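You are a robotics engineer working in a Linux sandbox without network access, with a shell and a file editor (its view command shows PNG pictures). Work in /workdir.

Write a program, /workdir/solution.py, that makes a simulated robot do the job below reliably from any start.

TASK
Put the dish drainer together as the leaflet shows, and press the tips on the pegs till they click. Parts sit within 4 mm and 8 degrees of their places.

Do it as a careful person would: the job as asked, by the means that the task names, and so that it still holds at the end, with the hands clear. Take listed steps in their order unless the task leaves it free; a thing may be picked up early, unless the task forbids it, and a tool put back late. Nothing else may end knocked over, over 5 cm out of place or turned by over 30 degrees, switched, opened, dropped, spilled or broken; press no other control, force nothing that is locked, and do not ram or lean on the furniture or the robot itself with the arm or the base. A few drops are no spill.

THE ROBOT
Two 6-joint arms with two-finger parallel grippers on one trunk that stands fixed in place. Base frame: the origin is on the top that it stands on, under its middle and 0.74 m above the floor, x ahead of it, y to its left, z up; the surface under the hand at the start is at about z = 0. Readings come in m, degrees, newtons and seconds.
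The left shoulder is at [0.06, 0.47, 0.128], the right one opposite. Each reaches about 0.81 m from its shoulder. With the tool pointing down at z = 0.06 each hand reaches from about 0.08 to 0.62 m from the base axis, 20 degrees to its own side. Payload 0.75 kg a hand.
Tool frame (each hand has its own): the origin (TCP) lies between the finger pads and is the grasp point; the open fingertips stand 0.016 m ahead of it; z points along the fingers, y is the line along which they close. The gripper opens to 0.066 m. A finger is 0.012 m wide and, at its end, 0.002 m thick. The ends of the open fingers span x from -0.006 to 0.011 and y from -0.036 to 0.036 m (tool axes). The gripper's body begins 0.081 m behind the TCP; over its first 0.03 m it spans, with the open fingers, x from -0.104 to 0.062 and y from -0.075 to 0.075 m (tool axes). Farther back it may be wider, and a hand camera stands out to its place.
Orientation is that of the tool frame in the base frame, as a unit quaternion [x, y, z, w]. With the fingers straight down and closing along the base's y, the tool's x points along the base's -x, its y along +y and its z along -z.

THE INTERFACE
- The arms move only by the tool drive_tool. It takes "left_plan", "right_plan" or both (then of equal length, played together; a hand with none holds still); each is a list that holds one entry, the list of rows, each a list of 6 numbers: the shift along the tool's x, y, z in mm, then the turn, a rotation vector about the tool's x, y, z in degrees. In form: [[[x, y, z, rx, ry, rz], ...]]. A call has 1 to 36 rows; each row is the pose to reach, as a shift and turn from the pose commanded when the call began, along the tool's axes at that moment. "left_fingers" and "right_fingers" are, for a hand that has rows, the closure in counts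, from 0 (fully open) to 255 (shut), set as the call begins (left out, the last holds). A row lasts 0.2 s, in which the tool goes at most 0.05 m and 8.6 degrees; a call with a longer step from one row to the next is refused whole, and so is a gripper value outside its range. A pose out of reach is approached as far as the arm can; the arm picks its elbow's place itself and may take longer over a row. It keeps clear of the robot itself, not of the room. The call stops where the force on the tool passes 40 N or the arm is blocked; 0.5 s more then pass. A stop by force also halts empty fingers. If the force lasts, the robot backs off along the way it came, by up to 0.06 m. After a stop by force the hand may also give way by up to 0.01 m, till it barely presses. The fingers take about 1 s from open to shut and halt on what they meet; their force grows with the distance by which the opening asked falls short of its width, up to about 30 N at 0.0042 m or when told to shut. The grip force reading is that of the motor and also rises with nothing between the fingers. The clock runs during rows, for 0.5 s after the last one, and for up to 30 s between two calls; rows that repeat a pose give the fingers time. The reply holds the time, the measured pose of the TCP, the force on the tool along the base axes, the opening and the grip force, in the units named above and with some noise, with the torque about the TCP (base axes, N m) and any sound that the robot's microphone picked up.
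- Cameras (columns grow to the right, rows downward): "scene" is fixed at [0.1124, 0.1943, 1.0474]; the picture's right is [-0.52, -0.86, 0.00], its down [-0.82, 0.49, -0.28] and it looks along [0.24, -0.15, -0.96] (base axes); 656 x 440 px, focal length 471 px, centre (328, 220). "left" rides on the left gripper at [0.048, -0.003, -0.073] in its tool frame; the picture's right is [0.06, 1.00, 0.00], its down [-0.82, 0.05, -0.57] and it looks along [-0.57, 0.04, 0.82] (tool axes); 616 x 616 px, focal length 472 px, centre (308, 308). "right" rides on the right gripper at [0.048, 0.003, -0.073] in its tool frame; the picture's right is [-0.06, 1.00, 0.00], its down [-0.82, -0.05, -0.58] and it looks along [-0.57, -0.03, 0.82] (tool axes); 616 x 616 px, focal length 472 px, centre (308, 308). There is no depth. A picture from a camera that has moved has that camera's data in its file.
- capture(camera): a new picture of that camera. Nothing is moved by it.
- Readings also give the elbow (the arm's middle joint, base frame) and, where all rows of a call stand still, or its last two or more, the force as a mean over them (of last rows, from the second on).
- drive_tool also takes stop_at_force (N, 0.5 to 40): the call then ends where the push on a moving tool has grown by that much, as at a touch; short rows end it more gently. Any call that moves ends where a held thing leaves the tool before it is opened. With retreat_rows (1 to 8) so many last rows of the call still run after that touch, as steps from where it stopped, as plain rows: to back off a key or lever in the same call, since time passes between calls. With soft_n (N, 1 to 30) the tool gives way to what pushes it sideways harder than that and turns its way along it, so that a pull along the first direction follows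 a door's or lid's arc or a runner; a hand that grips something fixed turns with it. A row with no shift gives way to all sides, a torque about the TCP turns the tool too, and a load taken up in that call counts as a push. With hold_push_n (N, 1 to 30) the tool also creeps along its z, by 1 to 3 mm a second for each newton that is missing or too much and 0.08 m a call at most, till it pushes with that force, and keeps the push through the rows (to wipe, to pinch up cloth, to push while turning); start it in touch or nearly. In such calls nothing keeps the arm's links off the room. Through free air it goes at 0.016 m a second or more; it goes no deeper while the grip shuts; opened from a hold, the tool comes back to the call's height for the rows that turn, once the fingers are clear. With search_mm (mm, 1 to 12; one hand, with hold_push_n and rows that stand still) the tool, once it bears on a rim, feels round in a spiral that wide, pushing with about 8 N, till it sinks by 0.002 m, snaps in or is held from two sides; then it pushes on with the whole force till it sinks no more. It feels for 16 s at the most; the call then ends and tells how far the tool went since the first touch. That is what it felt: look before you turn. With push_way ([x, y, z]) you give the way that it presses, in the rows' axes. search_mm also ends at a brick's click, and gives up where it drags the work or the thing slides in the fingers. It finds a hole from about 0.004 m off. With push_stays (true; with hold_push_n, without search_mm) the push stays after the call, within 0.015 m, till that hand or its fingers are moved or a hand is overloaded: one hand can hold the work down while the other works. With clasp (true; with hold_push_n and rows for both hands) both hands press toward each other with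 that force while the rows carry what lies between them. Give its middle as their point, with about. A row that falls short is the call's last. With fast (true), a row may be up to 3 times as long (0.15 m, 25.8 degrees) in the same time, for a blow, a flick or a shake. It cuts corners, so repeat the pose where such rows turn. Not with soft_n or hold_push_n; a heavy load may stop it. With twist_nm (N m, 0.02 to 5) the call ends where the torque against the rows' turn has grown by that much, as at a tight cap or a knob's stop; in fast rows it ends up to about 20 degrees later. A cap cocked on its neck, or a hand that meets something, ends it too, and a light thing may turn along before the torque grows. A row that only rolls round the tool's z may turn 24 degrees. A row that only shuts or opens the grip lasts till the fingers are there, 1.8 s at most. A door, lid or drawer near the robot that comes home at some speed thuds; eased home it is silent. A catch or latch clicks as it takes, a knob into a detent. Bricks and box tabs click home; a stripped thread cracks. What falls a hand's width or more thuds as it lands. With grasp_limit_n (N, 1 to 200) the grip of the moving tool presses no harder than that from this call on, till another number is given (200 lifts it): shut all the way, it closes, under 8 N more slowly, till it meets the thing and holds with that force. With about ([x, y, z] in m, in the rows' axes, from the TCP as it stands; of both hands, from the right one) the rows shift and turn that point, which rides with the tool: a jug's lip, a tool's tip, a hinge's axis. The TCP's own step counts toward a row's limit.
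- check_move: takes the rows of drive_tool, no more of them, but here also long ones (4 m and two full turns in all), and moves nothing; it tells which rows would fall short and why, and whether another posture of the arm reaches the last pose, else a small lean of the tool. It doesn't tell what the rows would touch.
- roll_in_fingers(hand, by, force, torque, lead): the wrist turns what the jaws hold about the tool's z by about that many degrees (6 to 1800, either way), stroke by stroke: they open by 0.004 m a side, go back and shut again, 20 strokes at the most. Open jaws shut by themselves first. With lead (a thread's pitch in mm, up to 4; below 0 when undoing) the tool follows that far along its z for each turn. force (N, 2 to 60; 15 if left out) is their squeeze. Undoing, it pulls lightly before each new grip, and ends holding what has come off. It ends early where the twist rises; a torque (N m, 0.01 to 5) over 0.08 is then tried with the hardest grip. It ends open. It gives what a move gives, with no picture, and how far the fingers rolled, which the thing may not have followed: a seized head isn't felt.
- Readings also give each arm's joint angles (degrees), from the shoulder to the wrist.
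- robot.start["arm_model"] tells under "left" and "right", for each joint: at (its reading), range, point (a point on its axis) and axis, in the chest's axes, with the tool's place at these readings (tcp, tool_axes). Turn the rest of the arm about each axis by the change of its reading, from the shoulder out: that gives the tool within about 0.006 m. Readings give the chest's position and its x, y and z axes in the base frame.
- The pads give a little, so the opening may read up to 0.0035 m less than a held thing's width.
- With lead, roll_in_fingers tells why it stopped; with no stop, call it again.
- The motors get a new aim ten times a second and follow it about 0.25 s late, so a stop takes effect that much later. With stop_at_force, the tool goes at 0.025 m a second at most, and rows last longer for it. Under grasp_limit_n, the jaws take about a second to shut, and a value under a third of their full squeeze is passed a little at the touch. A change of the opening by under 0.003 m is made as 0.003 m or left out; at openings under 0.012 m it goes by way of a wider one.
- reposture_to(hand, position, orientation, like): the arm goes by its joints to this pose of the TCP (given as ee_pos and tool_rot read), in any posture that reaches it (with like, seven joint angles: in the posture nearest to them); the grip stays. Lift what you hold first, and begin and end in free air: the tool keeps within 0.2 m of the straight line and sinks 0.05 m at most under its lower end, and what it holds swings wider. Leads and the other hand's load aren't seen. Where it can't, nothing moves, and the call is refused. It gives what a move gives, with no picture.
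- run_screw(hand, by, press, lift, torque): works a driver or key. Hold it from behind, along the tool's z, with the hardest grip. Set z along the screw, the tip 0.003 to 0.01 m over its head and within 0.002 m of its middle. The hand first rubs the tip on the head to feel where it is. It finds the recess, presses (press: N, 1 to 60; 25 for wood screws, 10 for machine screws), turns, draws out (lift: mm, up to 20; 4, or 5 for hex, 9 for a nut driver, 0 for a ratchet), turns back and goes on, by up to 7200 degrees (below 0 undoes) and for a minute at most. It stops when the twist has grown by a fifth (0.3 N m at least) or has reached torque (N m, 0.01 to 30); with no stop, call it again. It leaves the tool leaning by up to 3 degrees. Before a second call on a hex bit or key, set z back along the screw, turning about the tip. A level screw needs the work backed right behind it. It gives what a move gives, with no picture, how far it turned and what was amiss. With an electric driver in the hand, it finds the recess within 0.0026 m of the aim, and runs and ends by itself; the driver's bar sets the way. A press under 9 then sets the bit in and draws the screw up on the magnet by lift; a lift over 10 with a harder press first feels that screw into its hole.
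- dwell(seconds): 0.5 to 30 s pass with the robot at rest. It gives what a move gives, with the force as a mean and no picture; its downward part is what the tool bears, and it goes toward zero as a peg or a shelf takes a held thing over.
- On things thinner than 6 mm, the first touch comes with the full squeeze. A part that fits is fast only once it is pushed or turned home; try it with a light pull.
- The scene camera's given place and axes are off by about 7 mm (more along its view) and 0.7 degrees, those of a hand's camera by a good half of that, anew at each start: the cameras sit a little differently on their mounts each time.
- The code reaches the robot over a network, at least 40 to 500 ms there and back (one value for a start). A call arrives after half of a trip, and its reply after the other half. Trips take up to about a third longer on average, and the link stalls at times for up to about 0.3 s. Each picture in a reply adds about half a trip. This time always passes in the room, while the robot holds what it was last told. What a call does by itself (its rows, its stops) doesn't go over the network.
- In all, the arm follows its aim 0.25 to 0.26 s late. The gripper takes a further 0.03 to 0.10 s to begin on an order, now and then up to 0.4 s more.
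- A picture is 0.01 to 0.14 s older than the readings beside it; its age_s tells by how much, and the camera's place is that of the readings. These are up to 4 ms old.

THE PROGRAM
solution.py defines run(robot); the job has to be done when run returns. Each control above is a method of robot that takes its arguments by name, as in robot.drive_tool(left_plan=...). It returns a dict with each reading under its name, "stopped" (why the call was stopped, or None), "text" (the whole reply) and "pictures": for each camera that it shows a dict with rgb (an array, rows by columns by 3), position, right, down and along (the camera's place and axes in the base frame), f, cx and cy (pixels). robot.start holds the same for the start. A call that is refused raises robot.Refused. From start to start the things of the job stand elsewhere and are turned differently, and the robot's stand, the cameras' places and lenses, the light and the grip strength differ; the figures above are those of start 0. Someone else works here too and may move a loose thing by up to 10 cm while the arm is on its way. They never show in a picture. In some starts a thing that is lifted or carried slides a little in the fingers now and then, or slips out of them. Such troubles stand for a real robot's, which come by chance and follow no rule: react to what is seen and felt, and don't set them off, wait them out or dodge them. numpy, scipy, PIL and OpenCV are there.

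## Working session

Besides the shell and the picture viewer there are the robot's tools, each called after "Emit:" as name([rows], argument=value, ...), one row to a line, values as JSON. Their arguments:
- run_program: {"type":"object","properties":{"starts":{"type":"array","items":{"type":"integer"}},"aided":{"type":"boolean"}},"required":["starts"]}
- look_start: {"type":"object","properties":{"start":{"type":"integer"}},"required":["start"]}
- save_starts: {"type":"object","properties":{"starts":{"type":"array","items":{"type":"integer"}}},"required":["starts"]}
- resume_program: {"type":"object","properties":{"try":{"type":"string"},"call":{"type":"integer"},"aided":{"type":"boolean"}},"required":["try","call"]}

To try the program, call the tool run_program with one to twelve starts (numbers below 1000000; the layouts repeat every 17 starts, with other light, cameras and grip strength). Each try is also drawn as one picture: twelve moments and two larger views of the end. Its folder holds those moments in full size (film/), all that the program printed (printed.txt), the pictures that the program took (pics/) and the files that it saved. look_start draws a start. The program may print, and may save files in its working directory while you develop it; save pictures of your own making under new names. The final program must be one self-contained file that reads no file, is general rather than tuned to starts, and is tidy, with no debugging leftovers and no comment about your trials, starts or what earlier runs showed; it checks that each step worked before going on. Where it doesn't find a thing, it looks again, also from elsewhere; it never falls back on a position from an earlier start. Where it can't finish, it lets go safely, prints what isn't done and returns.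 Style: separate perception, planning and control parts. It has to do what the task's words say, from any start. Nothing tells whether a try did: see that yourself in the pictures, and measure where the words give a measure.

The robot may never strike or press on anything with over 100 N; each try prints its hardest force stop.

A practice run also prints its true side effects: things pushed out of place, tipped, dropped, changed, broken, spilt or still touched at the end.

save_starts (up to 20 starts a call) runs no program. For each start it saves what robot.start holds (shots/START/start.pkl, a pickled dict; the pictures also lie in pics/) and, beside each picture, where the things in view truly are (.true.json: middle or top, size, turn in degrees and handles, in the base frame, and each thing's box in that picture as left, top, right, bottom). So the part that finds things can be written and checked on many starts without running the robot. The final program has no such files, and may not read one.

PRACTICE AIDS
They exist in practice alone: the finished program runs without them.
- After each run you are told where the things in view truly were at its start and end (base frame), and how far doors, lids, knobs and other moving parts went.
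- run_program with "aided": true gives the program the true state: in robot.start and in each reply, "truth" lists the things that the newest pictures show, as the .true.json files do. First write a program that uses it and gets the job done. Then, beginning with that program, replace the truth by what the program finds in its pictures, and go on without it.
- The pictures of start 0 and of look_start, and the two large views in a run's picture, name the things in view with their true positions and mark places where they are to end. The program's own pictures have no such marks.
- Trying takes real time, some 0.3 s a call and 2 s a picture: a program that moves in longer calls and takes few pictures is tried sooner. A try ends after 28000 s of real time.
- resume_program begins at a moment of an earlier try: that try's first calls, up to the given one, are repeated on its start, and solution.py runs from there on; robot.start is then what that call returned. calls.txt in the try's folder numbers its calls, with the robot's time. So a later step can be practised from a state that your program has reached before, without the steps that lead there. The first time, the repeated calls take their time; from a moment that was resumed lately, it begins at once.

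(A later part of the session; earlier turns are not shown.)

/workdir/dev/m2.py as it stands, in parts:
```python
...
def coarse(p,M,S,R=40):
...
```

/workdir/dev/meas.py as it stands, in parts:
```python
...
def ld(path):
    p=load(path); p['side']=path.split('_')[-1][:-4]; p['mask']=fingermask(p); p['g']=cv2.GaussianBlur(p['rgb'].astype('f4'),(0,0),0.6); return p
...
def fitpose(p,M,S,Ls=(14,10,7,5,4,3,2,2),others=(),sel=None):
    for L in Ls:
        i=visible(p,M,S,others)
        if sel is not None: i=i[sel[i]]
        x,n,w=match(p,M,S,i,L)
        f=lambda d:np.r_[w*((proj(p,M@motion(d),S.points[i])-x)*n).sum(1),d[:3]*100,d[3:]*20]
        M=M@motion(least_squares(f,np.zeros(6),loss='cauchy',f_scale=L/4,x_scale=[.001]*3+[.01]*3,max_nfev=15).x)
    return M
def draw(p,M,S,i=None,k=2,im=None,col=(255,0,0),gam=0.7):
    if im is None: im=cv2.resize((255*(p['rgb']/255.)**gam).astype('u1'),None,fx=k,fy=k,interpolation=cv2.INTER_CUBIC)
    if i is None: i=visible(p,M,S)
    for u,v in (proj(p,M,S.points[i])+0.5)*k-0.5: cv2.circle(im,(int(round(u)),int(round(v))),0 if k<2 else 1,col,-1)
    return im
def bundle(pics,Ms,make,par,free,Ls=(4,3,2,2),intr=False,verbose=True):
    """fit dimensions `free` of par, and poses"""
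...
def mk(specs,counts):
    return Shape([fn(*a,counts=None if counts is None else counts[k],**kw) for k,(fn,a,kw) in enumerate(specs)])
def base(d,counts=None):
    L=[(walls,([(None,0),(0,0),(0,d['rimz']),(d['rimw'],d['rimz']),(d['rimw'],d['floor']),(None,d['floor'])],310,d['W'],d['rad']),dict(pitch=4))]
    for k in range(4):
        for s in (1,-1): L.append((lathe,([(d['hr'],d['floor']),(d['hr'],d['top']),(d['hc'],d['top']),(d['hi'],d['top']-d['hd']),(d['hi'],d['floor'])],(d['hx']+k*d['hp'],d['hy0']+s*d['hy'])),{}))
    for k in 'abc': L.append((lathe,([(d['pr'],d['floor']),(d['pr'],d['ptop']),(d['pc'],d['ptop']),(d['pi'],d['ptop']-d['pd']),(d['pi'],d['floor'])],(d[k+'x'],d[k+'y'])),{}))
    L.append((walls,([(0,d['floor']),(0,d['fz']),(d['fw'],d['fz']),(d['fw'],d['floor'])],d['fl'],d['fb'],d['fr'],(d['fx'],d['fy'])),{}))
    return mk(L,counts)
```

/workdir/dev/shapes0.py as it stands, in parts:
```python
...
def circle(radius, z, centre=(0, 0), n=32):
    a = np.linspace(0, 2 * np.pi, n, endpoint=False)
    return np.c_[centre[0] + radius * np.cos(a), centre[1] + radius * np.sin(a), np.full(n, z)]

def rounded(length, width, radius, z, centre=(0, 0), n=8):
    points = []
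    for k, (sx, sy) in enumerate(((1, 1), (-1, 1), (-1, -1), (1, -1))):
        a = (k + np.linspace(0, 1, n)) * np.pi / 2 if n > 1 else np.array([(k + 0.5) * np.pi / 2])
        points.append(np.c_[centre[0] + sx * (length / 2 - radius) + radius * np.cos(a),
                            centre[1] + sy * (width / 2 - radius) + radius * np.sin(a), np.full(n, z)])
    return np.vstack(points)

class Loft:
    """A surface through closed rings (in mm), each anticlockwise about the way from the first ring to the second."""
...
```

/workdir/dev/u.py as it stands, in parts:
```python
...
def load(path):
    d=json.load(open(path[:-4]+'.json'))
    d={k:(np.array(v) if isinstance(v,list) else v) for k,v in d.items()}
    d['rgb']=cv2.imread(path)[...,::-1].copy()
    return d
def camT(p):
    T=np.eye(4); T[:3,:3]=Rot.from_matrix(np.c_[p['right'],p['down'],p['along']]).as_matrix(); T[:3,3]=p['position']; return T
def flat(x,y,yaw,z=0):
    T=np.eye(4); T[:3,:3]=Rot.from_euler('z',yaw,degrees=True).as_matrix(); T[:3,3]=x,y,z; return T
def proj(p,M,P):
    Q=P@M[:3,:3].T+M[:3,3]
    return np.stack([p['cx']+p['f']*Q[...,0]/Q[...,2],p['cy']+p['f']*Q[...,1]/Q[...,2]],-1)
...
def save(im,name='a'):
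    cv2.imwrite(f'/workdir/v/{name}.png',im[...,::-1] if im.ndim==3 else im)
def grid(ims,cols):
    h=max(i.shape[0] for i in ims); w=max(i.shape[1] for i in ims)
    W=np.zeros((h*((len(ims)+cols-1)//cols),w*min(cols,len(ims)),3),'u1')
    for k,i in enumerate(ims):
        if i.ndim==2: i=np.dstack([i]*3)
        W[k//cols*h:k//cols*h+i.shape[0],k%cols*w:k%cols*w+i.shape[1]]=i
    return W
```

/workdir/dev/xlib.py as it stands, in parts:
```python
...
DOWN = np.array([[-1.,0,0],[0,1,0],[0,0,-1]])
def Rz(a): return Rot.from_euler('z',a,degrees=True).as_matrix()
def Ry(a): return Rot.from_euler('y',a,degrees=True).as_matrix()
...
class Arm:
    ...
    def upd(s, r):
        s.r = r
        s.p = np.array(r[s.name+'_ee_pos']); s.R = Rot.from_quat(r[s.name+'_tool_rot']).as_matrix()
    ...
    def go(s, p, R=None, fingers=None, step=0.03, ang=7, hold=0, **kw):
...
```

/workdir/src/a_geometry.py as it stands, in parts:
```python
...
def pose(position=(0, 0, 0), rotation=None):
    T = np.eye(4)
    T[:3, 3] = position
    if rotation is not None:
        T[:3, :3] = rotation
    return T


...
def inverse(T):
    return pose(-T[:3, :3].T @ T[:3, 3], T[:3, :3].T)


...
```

View /workdir/v/a.png

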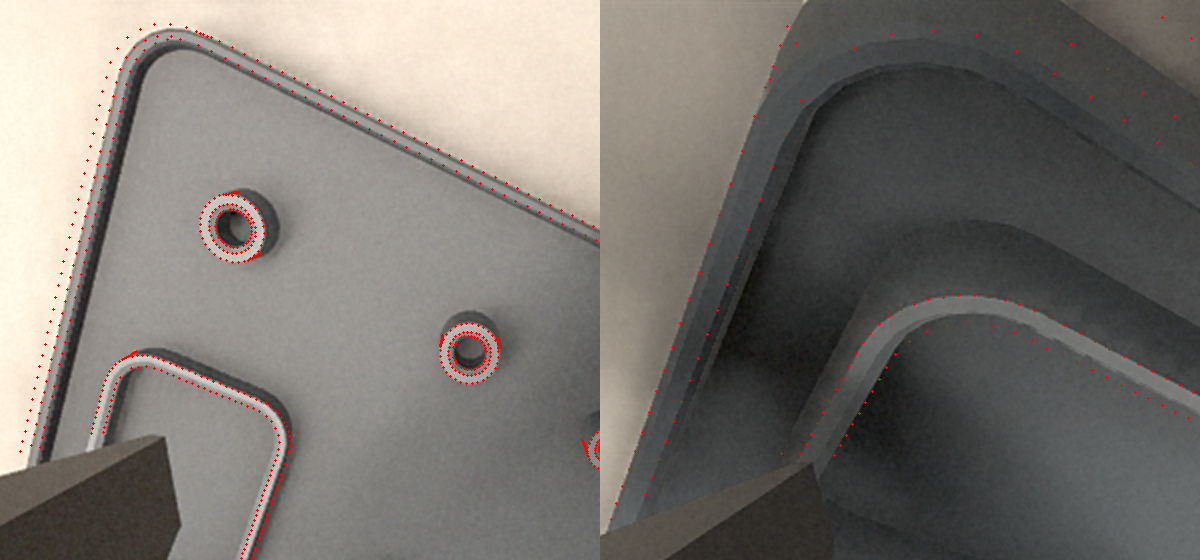

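```bash
cd /workdir/dev; python3 - <<'EOF'
s=open('meas.py').read()
s=s.replace("[(None,0),(0,0),(0,d['rimz']),(d['rimw'],d['rimz']),(d['rimw'],d['floor']),(None,d['floor'])],310,","[(None,0),(d['b0'],0),(0,d['rimz']-d['rc']),(d['rc'],d['rimz']),(d['rimw'],d['rimz']),(d['rimw'],d['floor']),(None,d['floor'])],d['L'],")
s=s.replace("(d['fw'],d['fz']),(d['fw'],d['floor'])]","(d['fw']-d['fc'],d['fz']),(d['fw'],d['fz']-d['fd']),(d['fw'],d['floor'])]")
open('meas.py','w').write(s)
EOF
cat > m4.py <<'EOF'
from m2 import *
par,Ms=pickle.load(open('b2.pkl','rb'))
k=40/39.73
for a in par:
    if a not in ('top','ptop','fz','rimz','floor'): par[a]*=k
for a in ('hx','ax','bx','cx','fx'): par[a]+=2
par.update(W=198,L=306,rimw=3.5,rimz=22,floor=14,b0=0,rc=0.8,fc=1.2,fd=1.2,hy=40)
for M in Ms: M[:3,3]*=k
Ms=[M@pose((-.002,0,0)) for M in Ms]
names=['003_left','006_left','008_left','010_left','013_left','044_right','046_right','000_left']
pics=[ld(f'../runs/004_start0/pics/{n}.png') for n in names]
S=base(par); Ms=[fitpose(p,M,S,(3,2),sel=S.loft>0) for p,M in zip(pics,Ms)]
free=[k for k in par if k not in ('top','hy')]
par,Ms=bundle(pics,Ms,base,par,free,(3,3,2,2,1.5))
pickle.dump((par,Ms),open('b3.pkl','wb'))
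S=base(par)
save(grid([draw(pics[3],Ms[3],S,gam=.5)[700:1100,600:1100],draw(pics[6],Ms[6],S,gam=.5)[:400,100:600],draw(pics[5],Ms[5],S,gam=.5)[:400,200:700],draw(pics[5],Ms[5],S,gam=.5)[250:650,650:1150]],2))
EOF
export OMP_NUM_THREADS=1; time python3 m4.py
```

```text
{'rimz': 21.76, 'rimw': 3.38, 'floor': 13.76, 'W': 197.14, 'rad': 18.5, 'hr': 7.67, 'top': 34.0, 'hc': 5.03, 'hi': 3.44, 'hd': 1.61, 'hx': -123.72, 'hp': 33.0, 'hy': 40.0, 'hy0': -0.1, 'pr': 9.55, 'ptop': 34.01, 'pc': 6.92, 'pi': 5.35, 'pd': 1.56, 'ax': 31.25, 'ay': 49.89, 'bx': 31.27, 'by': -50.06, 'cx': 111.18, 'cy': -55.02, 'fz': 28.0, 'fw': 3.82, 'fl': 63.07, 'fb': 89.06, 'fr': 14.6, 'fx': 105.19, 'fy': 37.9, 'L': 304.65, 'b0': 0.14, 'rc': -0.64, 'fc': 1.83, 'fd': 2.11}
med res [0.13, 0.13, 0.11, 0.12, 0.12, 0.09, 0.16, 0.1] 
real	0m8.807s
user	0m8.570s
sys	0m0.216s
```

View /workdir/v/a.png

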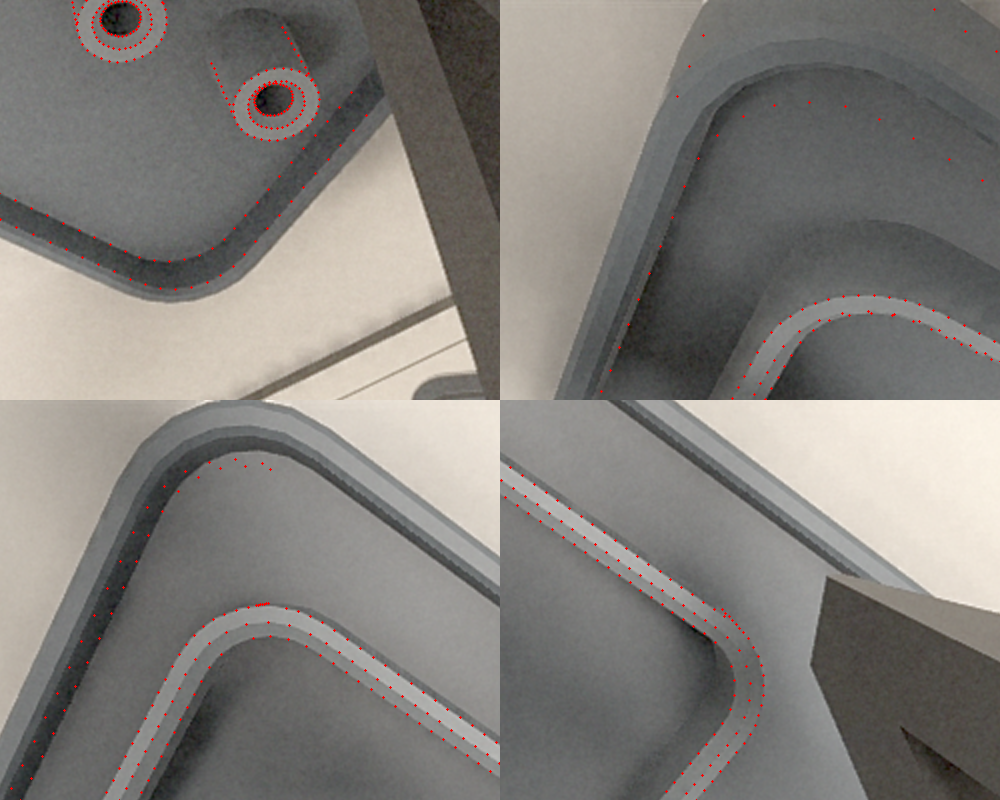

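```bash
cd /workdir/dev; cat > m5.py <<'EOF'
from m2 import *
par,Ms=pickle.load(open('b3.pkl','rb'))
par.update(hx=-125,hy0=0,ax=30,bx=30,ay=50,by=-50,cx=110,cy=-55,fx=104,fy=38,W=200,L=310,rimw=5,rimz=22,floor=14,b0=0,rc=1.5,rad=20,ptop=34)
Ms=[M@pose((.0012,0,0)) for M in Ms]
names=['003_left','006_left','008_left','010_left','013_left','044_right','046_right','000_left']
pics=[ld(f'../runs/004_start0/pics/{n}.png') for n in names]
S=base(par); Ms=[fitpose(p,M,S,(3,2),sel=S.loft>0) for p,M in zip(pics,Ms)]
save(grid([draw(pics[3],Ms[3],S,gam=.5)[700:1100,600:1100],draw(pics[6],Ms[6],S,gam=.5)[:400,100:600],draw(pics[5],Ms[5],S,gam=.5)[:400,200:700],draw(pics[5],Ms[5],S,gam=.5)[250:650,650:1150]],2))
pickle.dump((par,Ms),open('b4.pkl','wb'))
EOF
export OMP_NUM_THREADS=1; time python3 m5.py
```

```text
real	0m0.931s
user	0m0.805s
sys	0m0.106s
```

View /workdir/v/a.png

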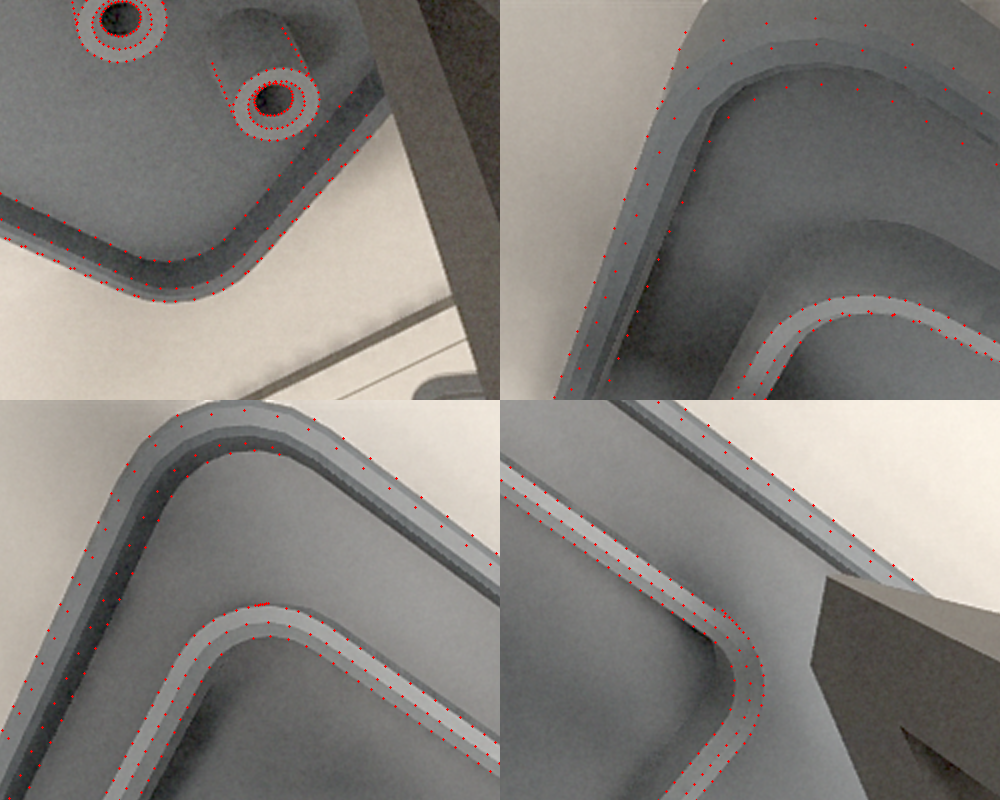

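```bash
cd /workdir/dev; cat > m6.py <<'EOF'
from m2 import *
par,Ms=pickle.load(open('b4.pkl','rb'))
names=['003_left','006_left','008_left','010_left','013_left','044_right','046_right','000_left']
pics=[ld(f'../runs/004_start0/pics/{n}.png') for n in names]
# sweep: for a straight rim edge, image-gradient evidence over (offset, z)
out=[]
for axis,sg,half in ((0,1,155),(0,-1,155),(1,1,100),(1,-1,100)):
    o,z=np.meshgrid(np.arange(-12,4,.1),np.arange(28,-3,-.1)); acc=0;cnt=0
    for p,M in zip(pics,Ms):
        g=p['g'].mean(2); G=np.hypot(cv2.Sobel(g,cv2.CV_32F,1,0),cv2.Sobel(g,cv2.CV_32F,0,1))/8/(g+20); G=np.minimum(G,.12)
        a=0;c=0
        for t in np.linspace(-1,1,40)*((100,155)[axis]-25):
            P=np.zeros(o.shape+(3,)); P[...,axis]=sg*(half+o); P[...,1-axis]=t; P[...,2]=z
            uv=proj(p,M,P*MM).astype('f4'); ok=cv2.remap(1-p['mask'].astype('f4'),uv[...,0],uv[...,1],0)
            a=a+cv2.remap(G,uv[...,0],uv[...,1],1)*ok; c=c+ok
        acc=acc+a/(c+1e-3); cnt=cnt+(c>0)
    im=acc/np.maximum(cnt,1); im=(255*im/im.max()).astype('u1'); im=np.dstack([im]*3)
    im=cv2.resize(im,None,fx=2,fy=2)
    for zz in range(0,28,2):
        for oo in range(-10,4,2): cv2.circle(im,((oo+12)*20,(28-zz)*20),2 if (zz%10==0 and oo%10==0) else 1,(255,0,0),-1)
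    out.append(im)
save(grid(out,4))
EOF
python3 m6.py
```

```text
(no output)
```

View /workdir/v/a.png

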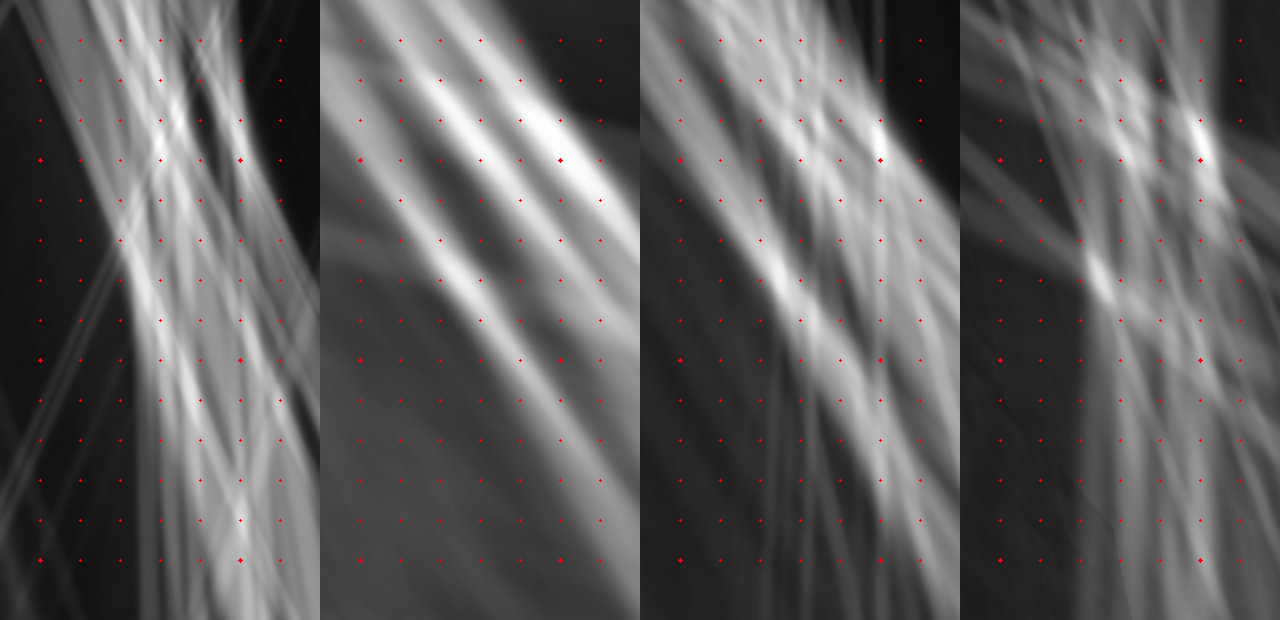

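```bash
cd /workdir/dev; cat >> meas.py <<'EOF'
def tube(H,half,bend,r,ch=0.8,counts=None):
    path=[((half,0),(0,1),0),((half,0),(0,1),r-ch),((half,ch),(0,1),r)]
    for cx,a0 in ((half-bend,0),(bend-half,90)):
        for a in np.radians(a0+np.linspace(0,90,9)): path.append(((cx+bend*np.cos(a),H-r-bend+bend*np.sin(a)),(-np.sin(a),np.cos(a)),r))
    path+=[((-half,ch),(0,-1),r),((-half,0),(0,-1),r-ch),((-half,0),(0,-1),0)]
    a=np.linspace(0,2*np.pi,20,endpoint=False); rings=[]
    for (y,z),(ty,tz),rr in path:
        rings.append(np.array([0,y,z])+rr*(np.cos(a)[:,None]*[1,0,0]+np.sin(a)[:,None]*[0,tz,-ty]))
    return Loft(rings,counts=counts)
def shifted(fn,off):
    def g(*a,**kw):
        l=fn(*a,**kw); o=np.array(off)*MM; l.vertices=l.vertices+o; l.quads=l.quads+o; l.points=l.points+o; return l
    return g
def hholder(d,counts=None):
    L=[(walls,([(None,0),(0,0),(0,d['h']-d['c']),(d['c'],d['h']),(None,d['h'])],d['L'],d['W'],d['rad']),dict(pitch=4,n=2))]
    for x in (-60,-20,20,60):
        for s in (1,-1): L.append((lathe,([(d['r0']+.5,d['h']),(d['r0'],d['h']),(d['r1'],d['top']),(d['ri'],d['top']),(d['ri'],d['top']-5)],(x,s*40)),{}))
    for x,H in ((-60,'low'),(-20,'tall'),(20,'low'),(60,'tall')):
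        L.append((shifted(tube,(x,0,18)),(d[H],d['half'],d['bend'],d['r']),{}))
    return mk(L,counts)
def plate(w,h,t,rt,rb,counts=None):
    def ring(y,k):
        a=rounded(w,h,rt,0); b=rounded(w,h,rb,0); q=np.vstack([a[:16],b[16:]])*k
        return np.c_[q[:,0],np.full(len(q),y),q[:,1]+h/2]
    return Loft([ring(t/2,0),ring(t/2,1),ring(-t/2,1),ring(-t/2,0)],counts=counts)
def pholder(d,counts=None):
    L=[(walls,([(None,0),(0,0),(0,d['h']-d['c']),(d['c'],d['h']),(None,d['h'])],d['L'],d['W'],d['rad']),dict(pitch=4,n=2))]
    for x in (-75,-30,15):
        L.append((lathe,([(d['r0']+.5,d['h']),(d['r0'],d['h']),(d['r1'],d['top']),(d['ri'],d['top']),(d['ri'],d['top']-5)],(x,0)),{}))
        L.append((shifted(lathe,(x,0,18)),([(0,0),(5,0),(5,d['z0']),(d['pr'],d['z0']),(d['pr'],d['z1']),(d['sr'],d['z1']),(d['sr'],d['z2']-d['sc']),(d['sr']-d['sc'],d['z2']),(0,d['z2'])],),{}))
    for s in (1,-1): L.append((walls,([(-.5,d['h']),(0,d['h']),(0,d['ch']),(None,d['ch'])],d['cl'],d['cw'],.1,(d['cx'],s*d['cy'])),dict(n=2)))
    L.append((shifted(plate,(d['dx'],0,18)),(d['dw'],d['dh'],4,d['dr'],d['dr']),{}))
    return mk(L,counts)
def cup(d,counts=None):
    L=[(walls,([(None,0),(d['t']+d['bc'],0),(d['t'],d['bc']),(0,d['H']),(d['w'],d['H']),(d['wb'],d['fl']),(None,d['fl'])],d['B'],d['L'],d['rad']),{})]
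    for sx in (1,-1):
        for sy in (1,-1): L.append((walls,([(0,d['fl']),(0,d['rz']),(None,d['rz'])],d['rl'],d['rt'],.01,(sx*d['rx'],sy*d['ry'])),dict(n=2,pitch=1.5)))
    return mk(L,counts)
def tip(d,counts=None):
    return mk([(lathe,([(0,0),(d['r']-d['b'],0),(d['r'],d['b']),(d['r'],d['z']),(d['rt'],d['H']),(0,d['H'])],),{})],counts)
EOF
cat > m7.py <<'EOF'
from m2 import *
D='../runs/004_start0/pics/'
hh=dict(h=18,c=1,L=170,W=120,rad=2,r0=9,r1=7.5,top=42,ri=5,low=72,tall=109,half=40,bend=16,r=3)
pics=[ld(D+n+'_left.png') for n in ('017','019','021')]
S=hholder(hh); Ms=[fitpose(p,coarse(p,inverse(camT(p))@flat(.411,.364,-116),S,60),S) for p in pics]
hh,Ms=bundle(pics,Ms,hholder,hh,[k for k in hh if k not in('top','rad')],(5,4,3,2,2)); S=hholder(hh)
ims=[draw(p,M,S,k=1)[:560] for p,M in zip(pics,Ms)][1:]
ph=dict(h=18,c=1,L=190,W=80,rad=2,r0=10.5,r1=9,top=42,ri=6.5,z0=25,pr=8,z1=106,sr=4.5,z2=118,sc=1,ch=42,cl=52,cw=6,cx=64,cy=6,dx=64,dw=45,dh=112,dr=8)
pics=[ld(D+n+'_right.png') for n in ('025','027','037','031')]
S=pholder(ph); Ms=[fitpose(p,coarse(p,inverse(camT(p))@flat(.413,-.253,-85),S,50),S) for p in pics]
ph,Ms=bundle(pics,Ms,pholder,ph,[k for k in ph if k not in('rad','z2')],(6,5,4,3,2,2)); S=pholder(ph)
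ims+=[draw(p,M,S,k=1)[:560] for p,M in zip(pics,Ms)][:2]
save(grid(ims,2))
EOF
export OMP_NUM_THREADS=1; time python3 m7.py
```

```text
{'h': 17.74, 'c': 0.34, 'L': 169.27, 'W': 119.71, 'rad': 2.0, 'r0': 8.23, 'r1': 7.4, 'top': 42.0, 'ri': 4.76, 'low': 70.87, 'tall': 107.95, 'half': 40.0, 'bend': 18.18, 'r': 2.95}
med res [0.14, 0.15, 0.19] 
{'h': 16.26, 'c': 0.03, 'L': 190.7, 'W': 79.97, 'rad': 2.0, 'r0': 10.34, 'r1': 8.15, 'top': 40.46, 'ri': 8.1, 'z0': 21.83, 'pr': 7.48, 'z1': 108.03, 'sr': 4.0, 'z2': 118.0, 'sc': 1.04, 'ch': 41.43, 'cl': 52.01, 'cw': 5.16, 'cx': 64.38, 'cy': 5.71, 'dx': 64.21, 'dw': 44.17, 'dh': 111.49, 'dr': 11.74}
med res [0.28, 0.33, 0.27, 0.33] 
real	0m7.013s
user	0m6.764s
sys	0m0.154s
```

View /workdir/v/a.png

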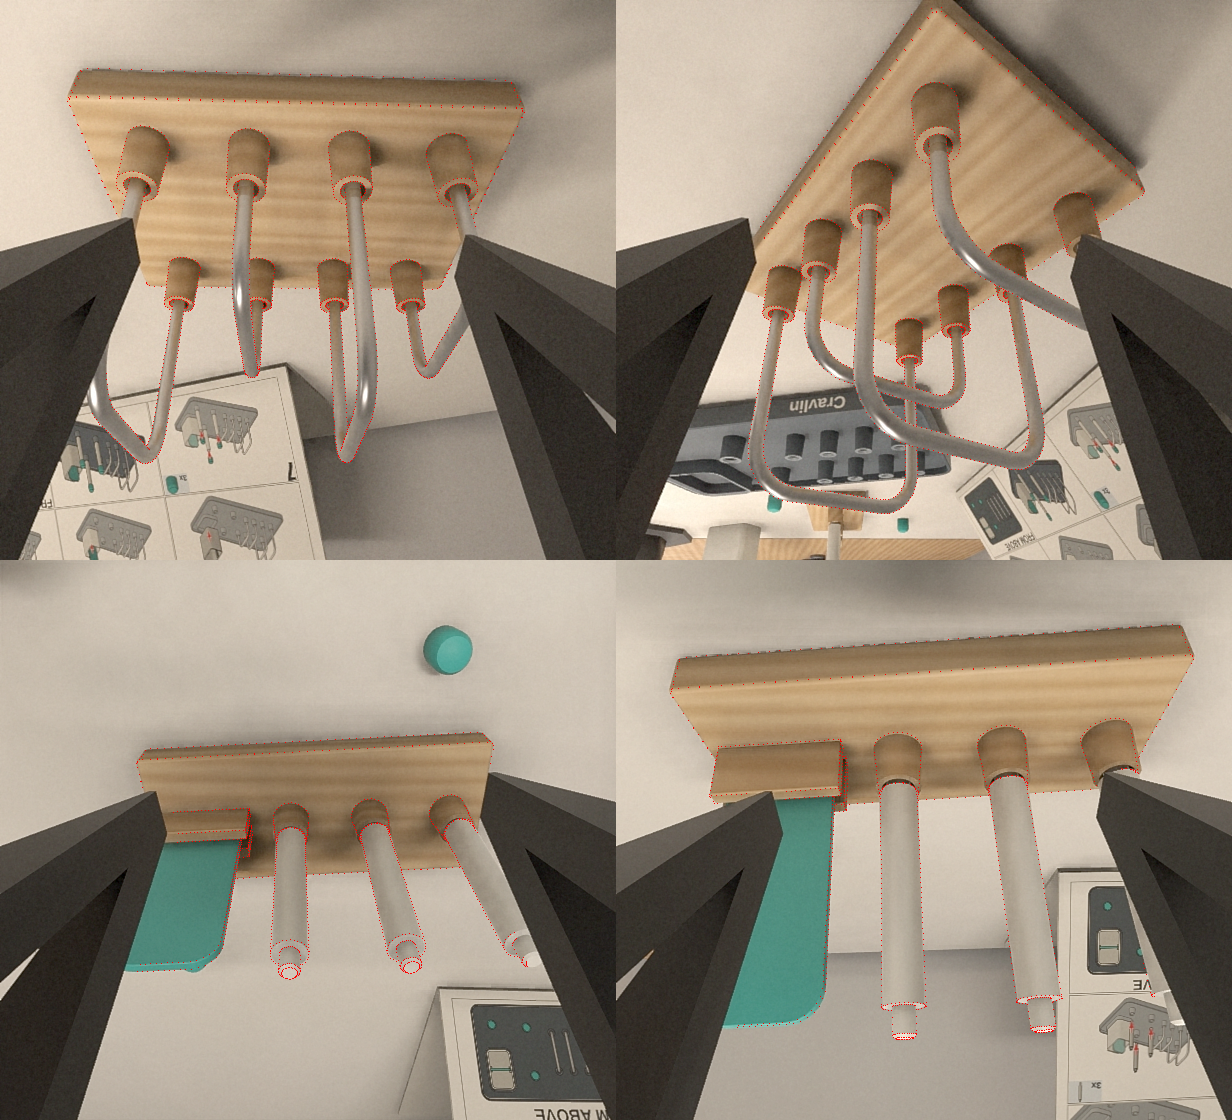

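```bash
cd /workdir/dev; cat > m8.py <<'EOF'
from m2 import *
D='../runs/004_start0/pics/'
c=dict(t=0,bc=.5,H=90,w=3,wb=3,fl=3,B=52,L=80,rad=9,rz=86,rl=4,rt=1.5,rx=21,ry=4)
pics=[ld(D+n+'_right.png') for n in ('035','037','040')]
S=cup(c); Ms=[fitpose(p,coarse(p,inverse(camT(p))@flat(.247,-.42,122),S,50),S,(20,14,10,7,5,4,3,2),sel=S.loft==0) for p in pics]
c,Ms=bundle(pics,Ms,cup,c,[k for k in c if k not in('L','bc')],(5,4,3,2,2)); S=cup(c)
ims=[draw(p,M,S)[80:880,380:1020] for p,M in zip(pics,Ms)][:2]
t=dict(r=10,b=.3,z=18,rt=7,H=22)
pics=[ld(D+n+'_right.png') for n in ('025','031')]
S=tip(t); Ms=[fitpose(p,coarse(p,inverse(camT(p))@flat(.323,-.193,0),S,40),S,(6,4,3)) for p in pics]
t,Ms=bundle(pics,Ms,tip,t,['z','rt','H'],(4,3,2,2)); S=tip(t)
ims+=[np.vstack([draw(pics[0],Ms[0],S,k=4)[200:550,1640:1940],draw(pics[1],Ms[1],S,k=3)[650:1050,830:1130]])]
save(np.hstack([ims[0],ims[1],np.pad(ims[2],((0,50),(0,0),(0,0)))]))
EOF
export OMP_NUM_THREADS=1; time python3 m8.py; cd ..
cat > dev/e1.py <<'EOF'
LOG=[]
def rec(A,tag,pic=False):
    d=dict(tag=tag,side=A.name,cp=A.cp.copy(),cR=A.cR.copy(),r={k:v for k,v in A.r.items() if k not in('pictures',)})
    if pic: d['pic']=A.robot.capture(camera=A.name)['pictures'][A.name]
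    LOG.append(d)
def run(robot):
    L, R = Arm(robot,'left'), Arm(robot,'right')
    rng=np.random.default_rng(0)
    R.go([0.2,-0.3,0.3],DOWN); L.go([0.2,0.3,0.3],DOWN)
    for A,y in ((L,0.22),(R,-0.3)):
        A.go([0.13,y,0.14],Rz(-90*np.sign(y))@Ry(25)@DOWN if A is L else Rz(90)@Ry(25)@DOWN)
        for f in (0,80,160,255):
            A.go(A.cp,fingers=f,hold=5); rec(A,'fingers',True)
        A.go([0.2,np.sign(y)*0.3,0.3],DOWN,fingers=0)
    # small moves above the base
    L.go([0.30,0.08,0.17],Rz(-40)@DOWN); rec(L,'small',True)
    c=L.cp.copy()
    for ax in range(3):
        for d in (2,4,6,8,6,4,2,0,-2,-4,-6,0):
            p=c.copy(); p[ax]+=d/1000
            L.go(p); rec(L,'small',d in (8,-6,0))
    r=robot.dwell(seconds=3); L.upd(r); rec(L,'dwell',True)
    for k in range(40):
        L.go(c+rng.normal(0,1,3)*rng.choice([.002,.005,.012]),Rot.from_rotvec(rng.normal(0,1,3)*rng.choice([.3,1,3]),degrees=True).as_matrix()@Rz(-40)@DOWN,hold=int(rng.choice([0,0,3]))); rec(L,'rand',k%4==0)
    pickle.dump((robot.start['arm_model'],LOG),open('log.pkl','wb'))
EOF
cat dev/xlib.py dev/e1.py > solution.py
```

```text
{'t': -0.06, 'bc': 0.5, 'H': 88.61, 'w': 3.07, 'wb': 3.07, 'fl': 2.74, 'B': 51.99, 'L': 80.0, 'rad': 10.04, 'rz': 85.24, 'rl': 3.92, 'rt': 3.21, 'rx': 20.93, 'ry': 4.07}
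med res [0.1, 0.1, 0.13] 
{'r': 10.0, 'b': 0.3, 'z': 16.15, 'rt': 8.11, 'H': 20.32}
med res [0.07, 0.08] 
real	0m2.260s
user	0m2.081s
sys	0m0.137s
```

View /workdir/v/a.png

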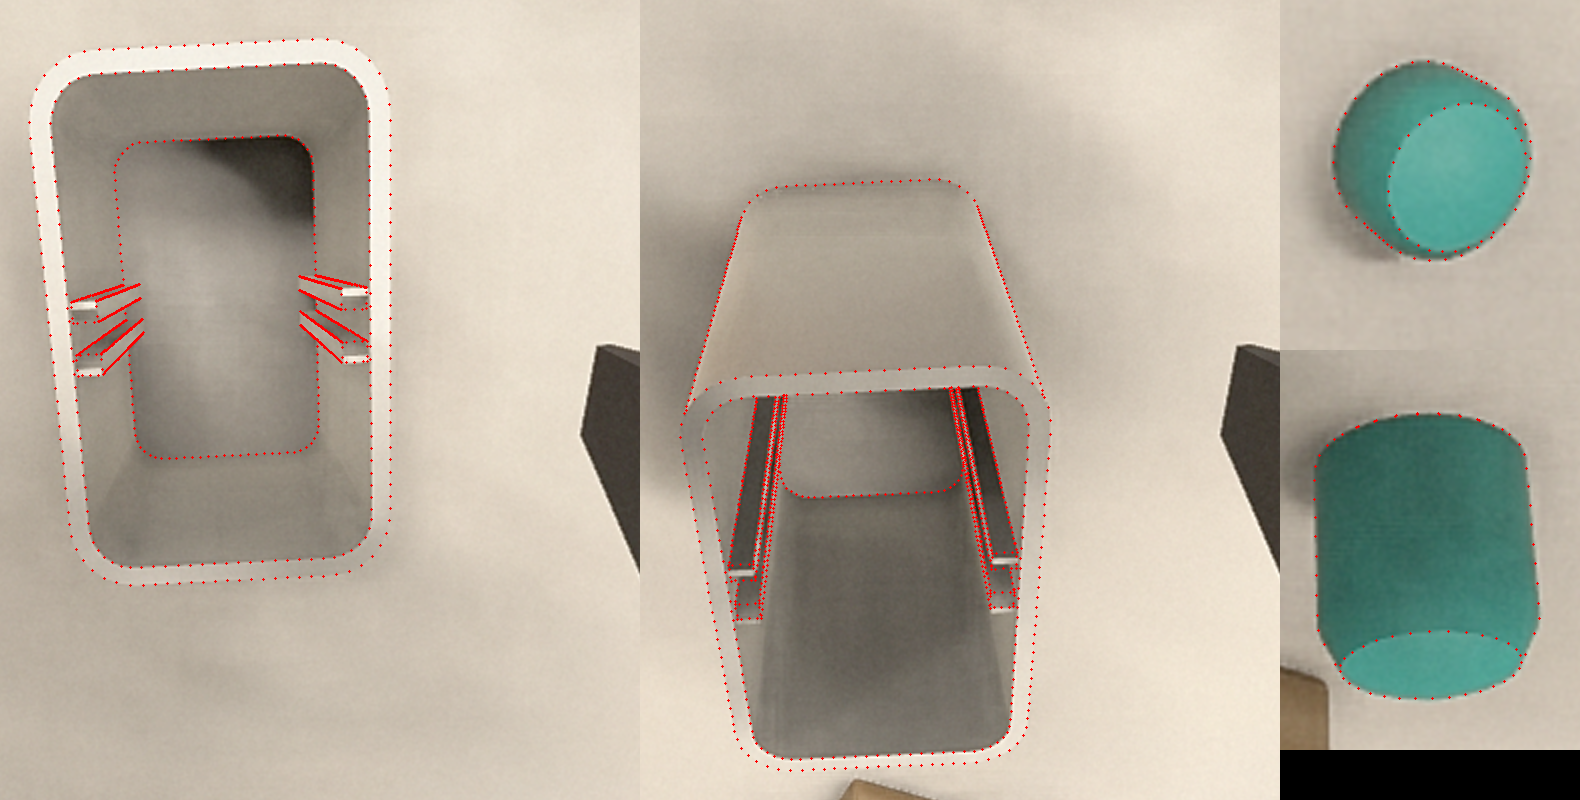

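Emit:
run_program(starts=[0])

```text
start 0: the program ran to its end; ended at 110 s after 124 calls; force stops 0; side effects: none; picture: runs/005_start0/film.png
truly, at the start (base frame, m): drainer base middle [0.345, 0.037, 0.017], turned -157.0 degrees; tall plate hoop middle [0.42, 0.382, 0.072], turned -116.0 degrees; tall plate hoop middle [0.384, 0.31, 0.072], turned -116.0 degrees; low plate hoop middle [0.438, 0.418, 0.054], turned -116.0 degrees; low plate hoop middle [0.402, 0.346, 0.054], turned -116.0 degrees; glass peg middle [0.407, -0.178, 0.077], turned -85.0 degrees; glass peg middle [0.41, -0.223, 0.077], turned -85.0 degrees; glass peg middle [0.414, -0.268, 0.077], turned -85.0 degrees; cutlery cup middle [0.247, -0.42, 0.045], turned 122.0 degrees; cup divider middle [0.418, -0.317, 0.074], turned -85.0 degrees; peg tip middle [0.147, -0.214, 0.011], turned -70.0 degrees; peg tip middle [0.323, -0.193, 0.011], turned 118.0 degrees; peg tip middle [0.53, -0.335, 0.011], turned 127.0 degrees; peg holder middle [0.413, -0.253, 0.021], turned -85.0 degrees; drainer leaflet middle [0.671, 0.061, 0.133], turned -91.0 degrees; hoop holder middle [0.411, 0.364, 0.021], turned -116.0 degrees
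truly, at the end (base frame, m): drainer base middle [0.345, 0.037, 0.017], turned -157.0 degrees; tall plate hoop middle [0.42, 0.382, 0.072], turned -116.0 degrees; tall plate hoop middle [0.384, 0.31, 0.072], turned -116.0 degrees; low plate hoop middle [0.438, 0.418, 0.054], turned -116.0 degrees; low plate hoop middle [0.402, 0.346, 0.054], turned -116.0 degrees; glass peg middle [0.407, -0.178, 0.077], turned -85.0 degrees; glass peg middle [0.41, -0.223, 0.077], turned -85.0 degrees; glass peg middle [0.414, -0.268, 0.077], turned -85.0 degrees; cutlery cup middle [0.247, -0.42, 0.045], turned 122.0 degrees; cup divider middle [0.418, -0.317, 0.074], turned -85.0 degrees; peg tip middle [0.147, -0.214, 0.011], turned -70.0 degrees; peg tip middle [0.323, -0.193, 0.011], turned 118.0 degrees; peg tip middle [0.53, -0.335, 0.011], turned 127.0 degrees; hoop holder middle [0.411, 0.364, 0.021], turned -116.0 degrees; peg holder middle [0.413, -0.253, 0.021], turned -85.0 degrees; drainer leaflet middle [0.671, 0.061, 0.133], turned -91.0 degrees
0.066 None
left t 90.7 cmd [0.3008 0.0807 0.1708] err mm [-0.7 -2.5  3.5] deg [-0.5 -0.6 -0.1] F [2.2, -4.4, 2.4] gap 0.066 None
left t 91.4 cmd [0.296  0.0854 0.1686] err mm [ 0.8 -2.2 -4.3] deg [ 0.4  0.1 -0.4] F [6.7, -10.8, 1.9] gap 0.066 None
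left t 92.3 cmd [0.3036 0.0787 0.1558] err mm [-1.8  1.3  2.8] deg [-0.  -0.1  0.2] F [-4.9, 7.4, -1.3] gap 0.066 None
left t 93.0 cmd [0.2995 0.0836 0.1699] err mm [-0.8  0.1 -8.8] deg [ 1.   0.3 -0.3] F [1.5, -3.9, -2.9] gap 0.066 None
left t 94.4 cmd [0.3001 0.0818 0.1707] err mm [ 0.4  3.  -0.3] deg [0.2 0.1 0.6] F [-4.8, 8.7, -3.2] gap 0.066 None
left t 95.2 cmd [0.2961 0.0795 0.1696] err mm [-0.2  2.9  2.2] deg [-0.3 -0.2 -0.1] F [-5.0, 9.8, -3.5] gap 0.066 None
left t 96.0 cmd [0.2976 0.0869 0.1718] err mm [-0.8 -2.1 -4.4] deg [ 0.5 -0.  -0.3] F [6.4, -9.9, 2.7] gap 0.066 None
left t 96.8 cmd [0.2997 0.0786 0.1782] err mm [-2.5  2.   0.9] deg [ 0.1  0.  -0.8] F [-6.7, 10.2, -3.6] gap 0.066 None
left t 97.6 cmd [0.2988 0.0768 0.1715] err mm [0.3 3.2 1. ] deg [-0.1 -0.3 -0. ] F [-6.0, 10.0, -4.1] gap 0.066 None
left t 99.0 cmd [0.2943 0.0965 0.1716] err mm [-0.2 -1.8 -3.6] deg [0.5 0.2 0.2] F [6.5, -9.7, 1.7] gap 0.066 None
left t 99.8 cmd [0.2999 0.0733 0.1596] err mm [-0.6  3.1  1.4] deg [-0.4  0.2  0.1] F [-5.5, 10.4, -2.7] gap 0.066 None
left t 100.6 cmd [0.3014 0.079  0.1727] err mm [-2.6 -0.3 -9.3] deg [ 1.2  0.7 -0.1] F [0.3, -1.3, -4.6] gap 0.066 None
left t 102.0 cmd [0.2926 0.086  0.178 ] err mm [ 2.4 -0.9 -4.9] deg [ 0.7  0.1 -0.3] F [6.4, -10.6, 2.0] gap 0.066 None
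left t 102.9 cmd [0.2627 0.0663 0.1856] err mm [0.3 2.  1.6] deg [-0.2 -0.1 -0.3] F [-4.8, 9.7, -4.1] gap 0.066 None
left t 104.0 cmd [0.2981 0.0928 0.1684] err mm [ 2.1 -2.7 -4.1] deg [ 0.7 -0.   0.2] F [5.8, -11.2, 1.3] gap 0.066 None
left t 105.4 cmd [0.2889 0.0897 0.1802] err mm [1.2 1.3 0.6] deg [-0.2 -0.2  0. ] F [-3.9, 7.5, -3.8] gap 0.066 None
left t 106.1 cmd [0.2977 0.0747 0.1683] err mm [-0.5  1.9  1.5] deg [ 0.  -0.2  0.2] F [-6.6, 9.0, -2.9] gap 0.066 None
left t 107.0 cmd [0.2972 0.0783 0.1755] err mm [ 3.8 -1.4 -4.6] deg [0.3 0.4 0.5] F [5.9, -11.1, 2.3] gap 0.066 None
left t 108.4 cmd [0.3002 0.0763 0.1636] err mm [-2.3  0.4  2.3] deg [-0.1 -0.4 -0.5] F [-6.3, 9.7, -3.5] gap 0.066 None
left t 109.4 cmd [0.2936 0.0448 0.1714] err mm [1.2 3.6 0.5] deg [ 0.3 -0.3  0. ] F [-5.1, 10.5, -3.4] gap 0.066 None
left t 110.4 cmd [0.2928 0.0832 0.1738] err mm [ 0.3 -2.2 -4.5] deg [ 0.5 -0.  -0.1] F [5.9, -11.0, 1.8] gap 0.066 None
```

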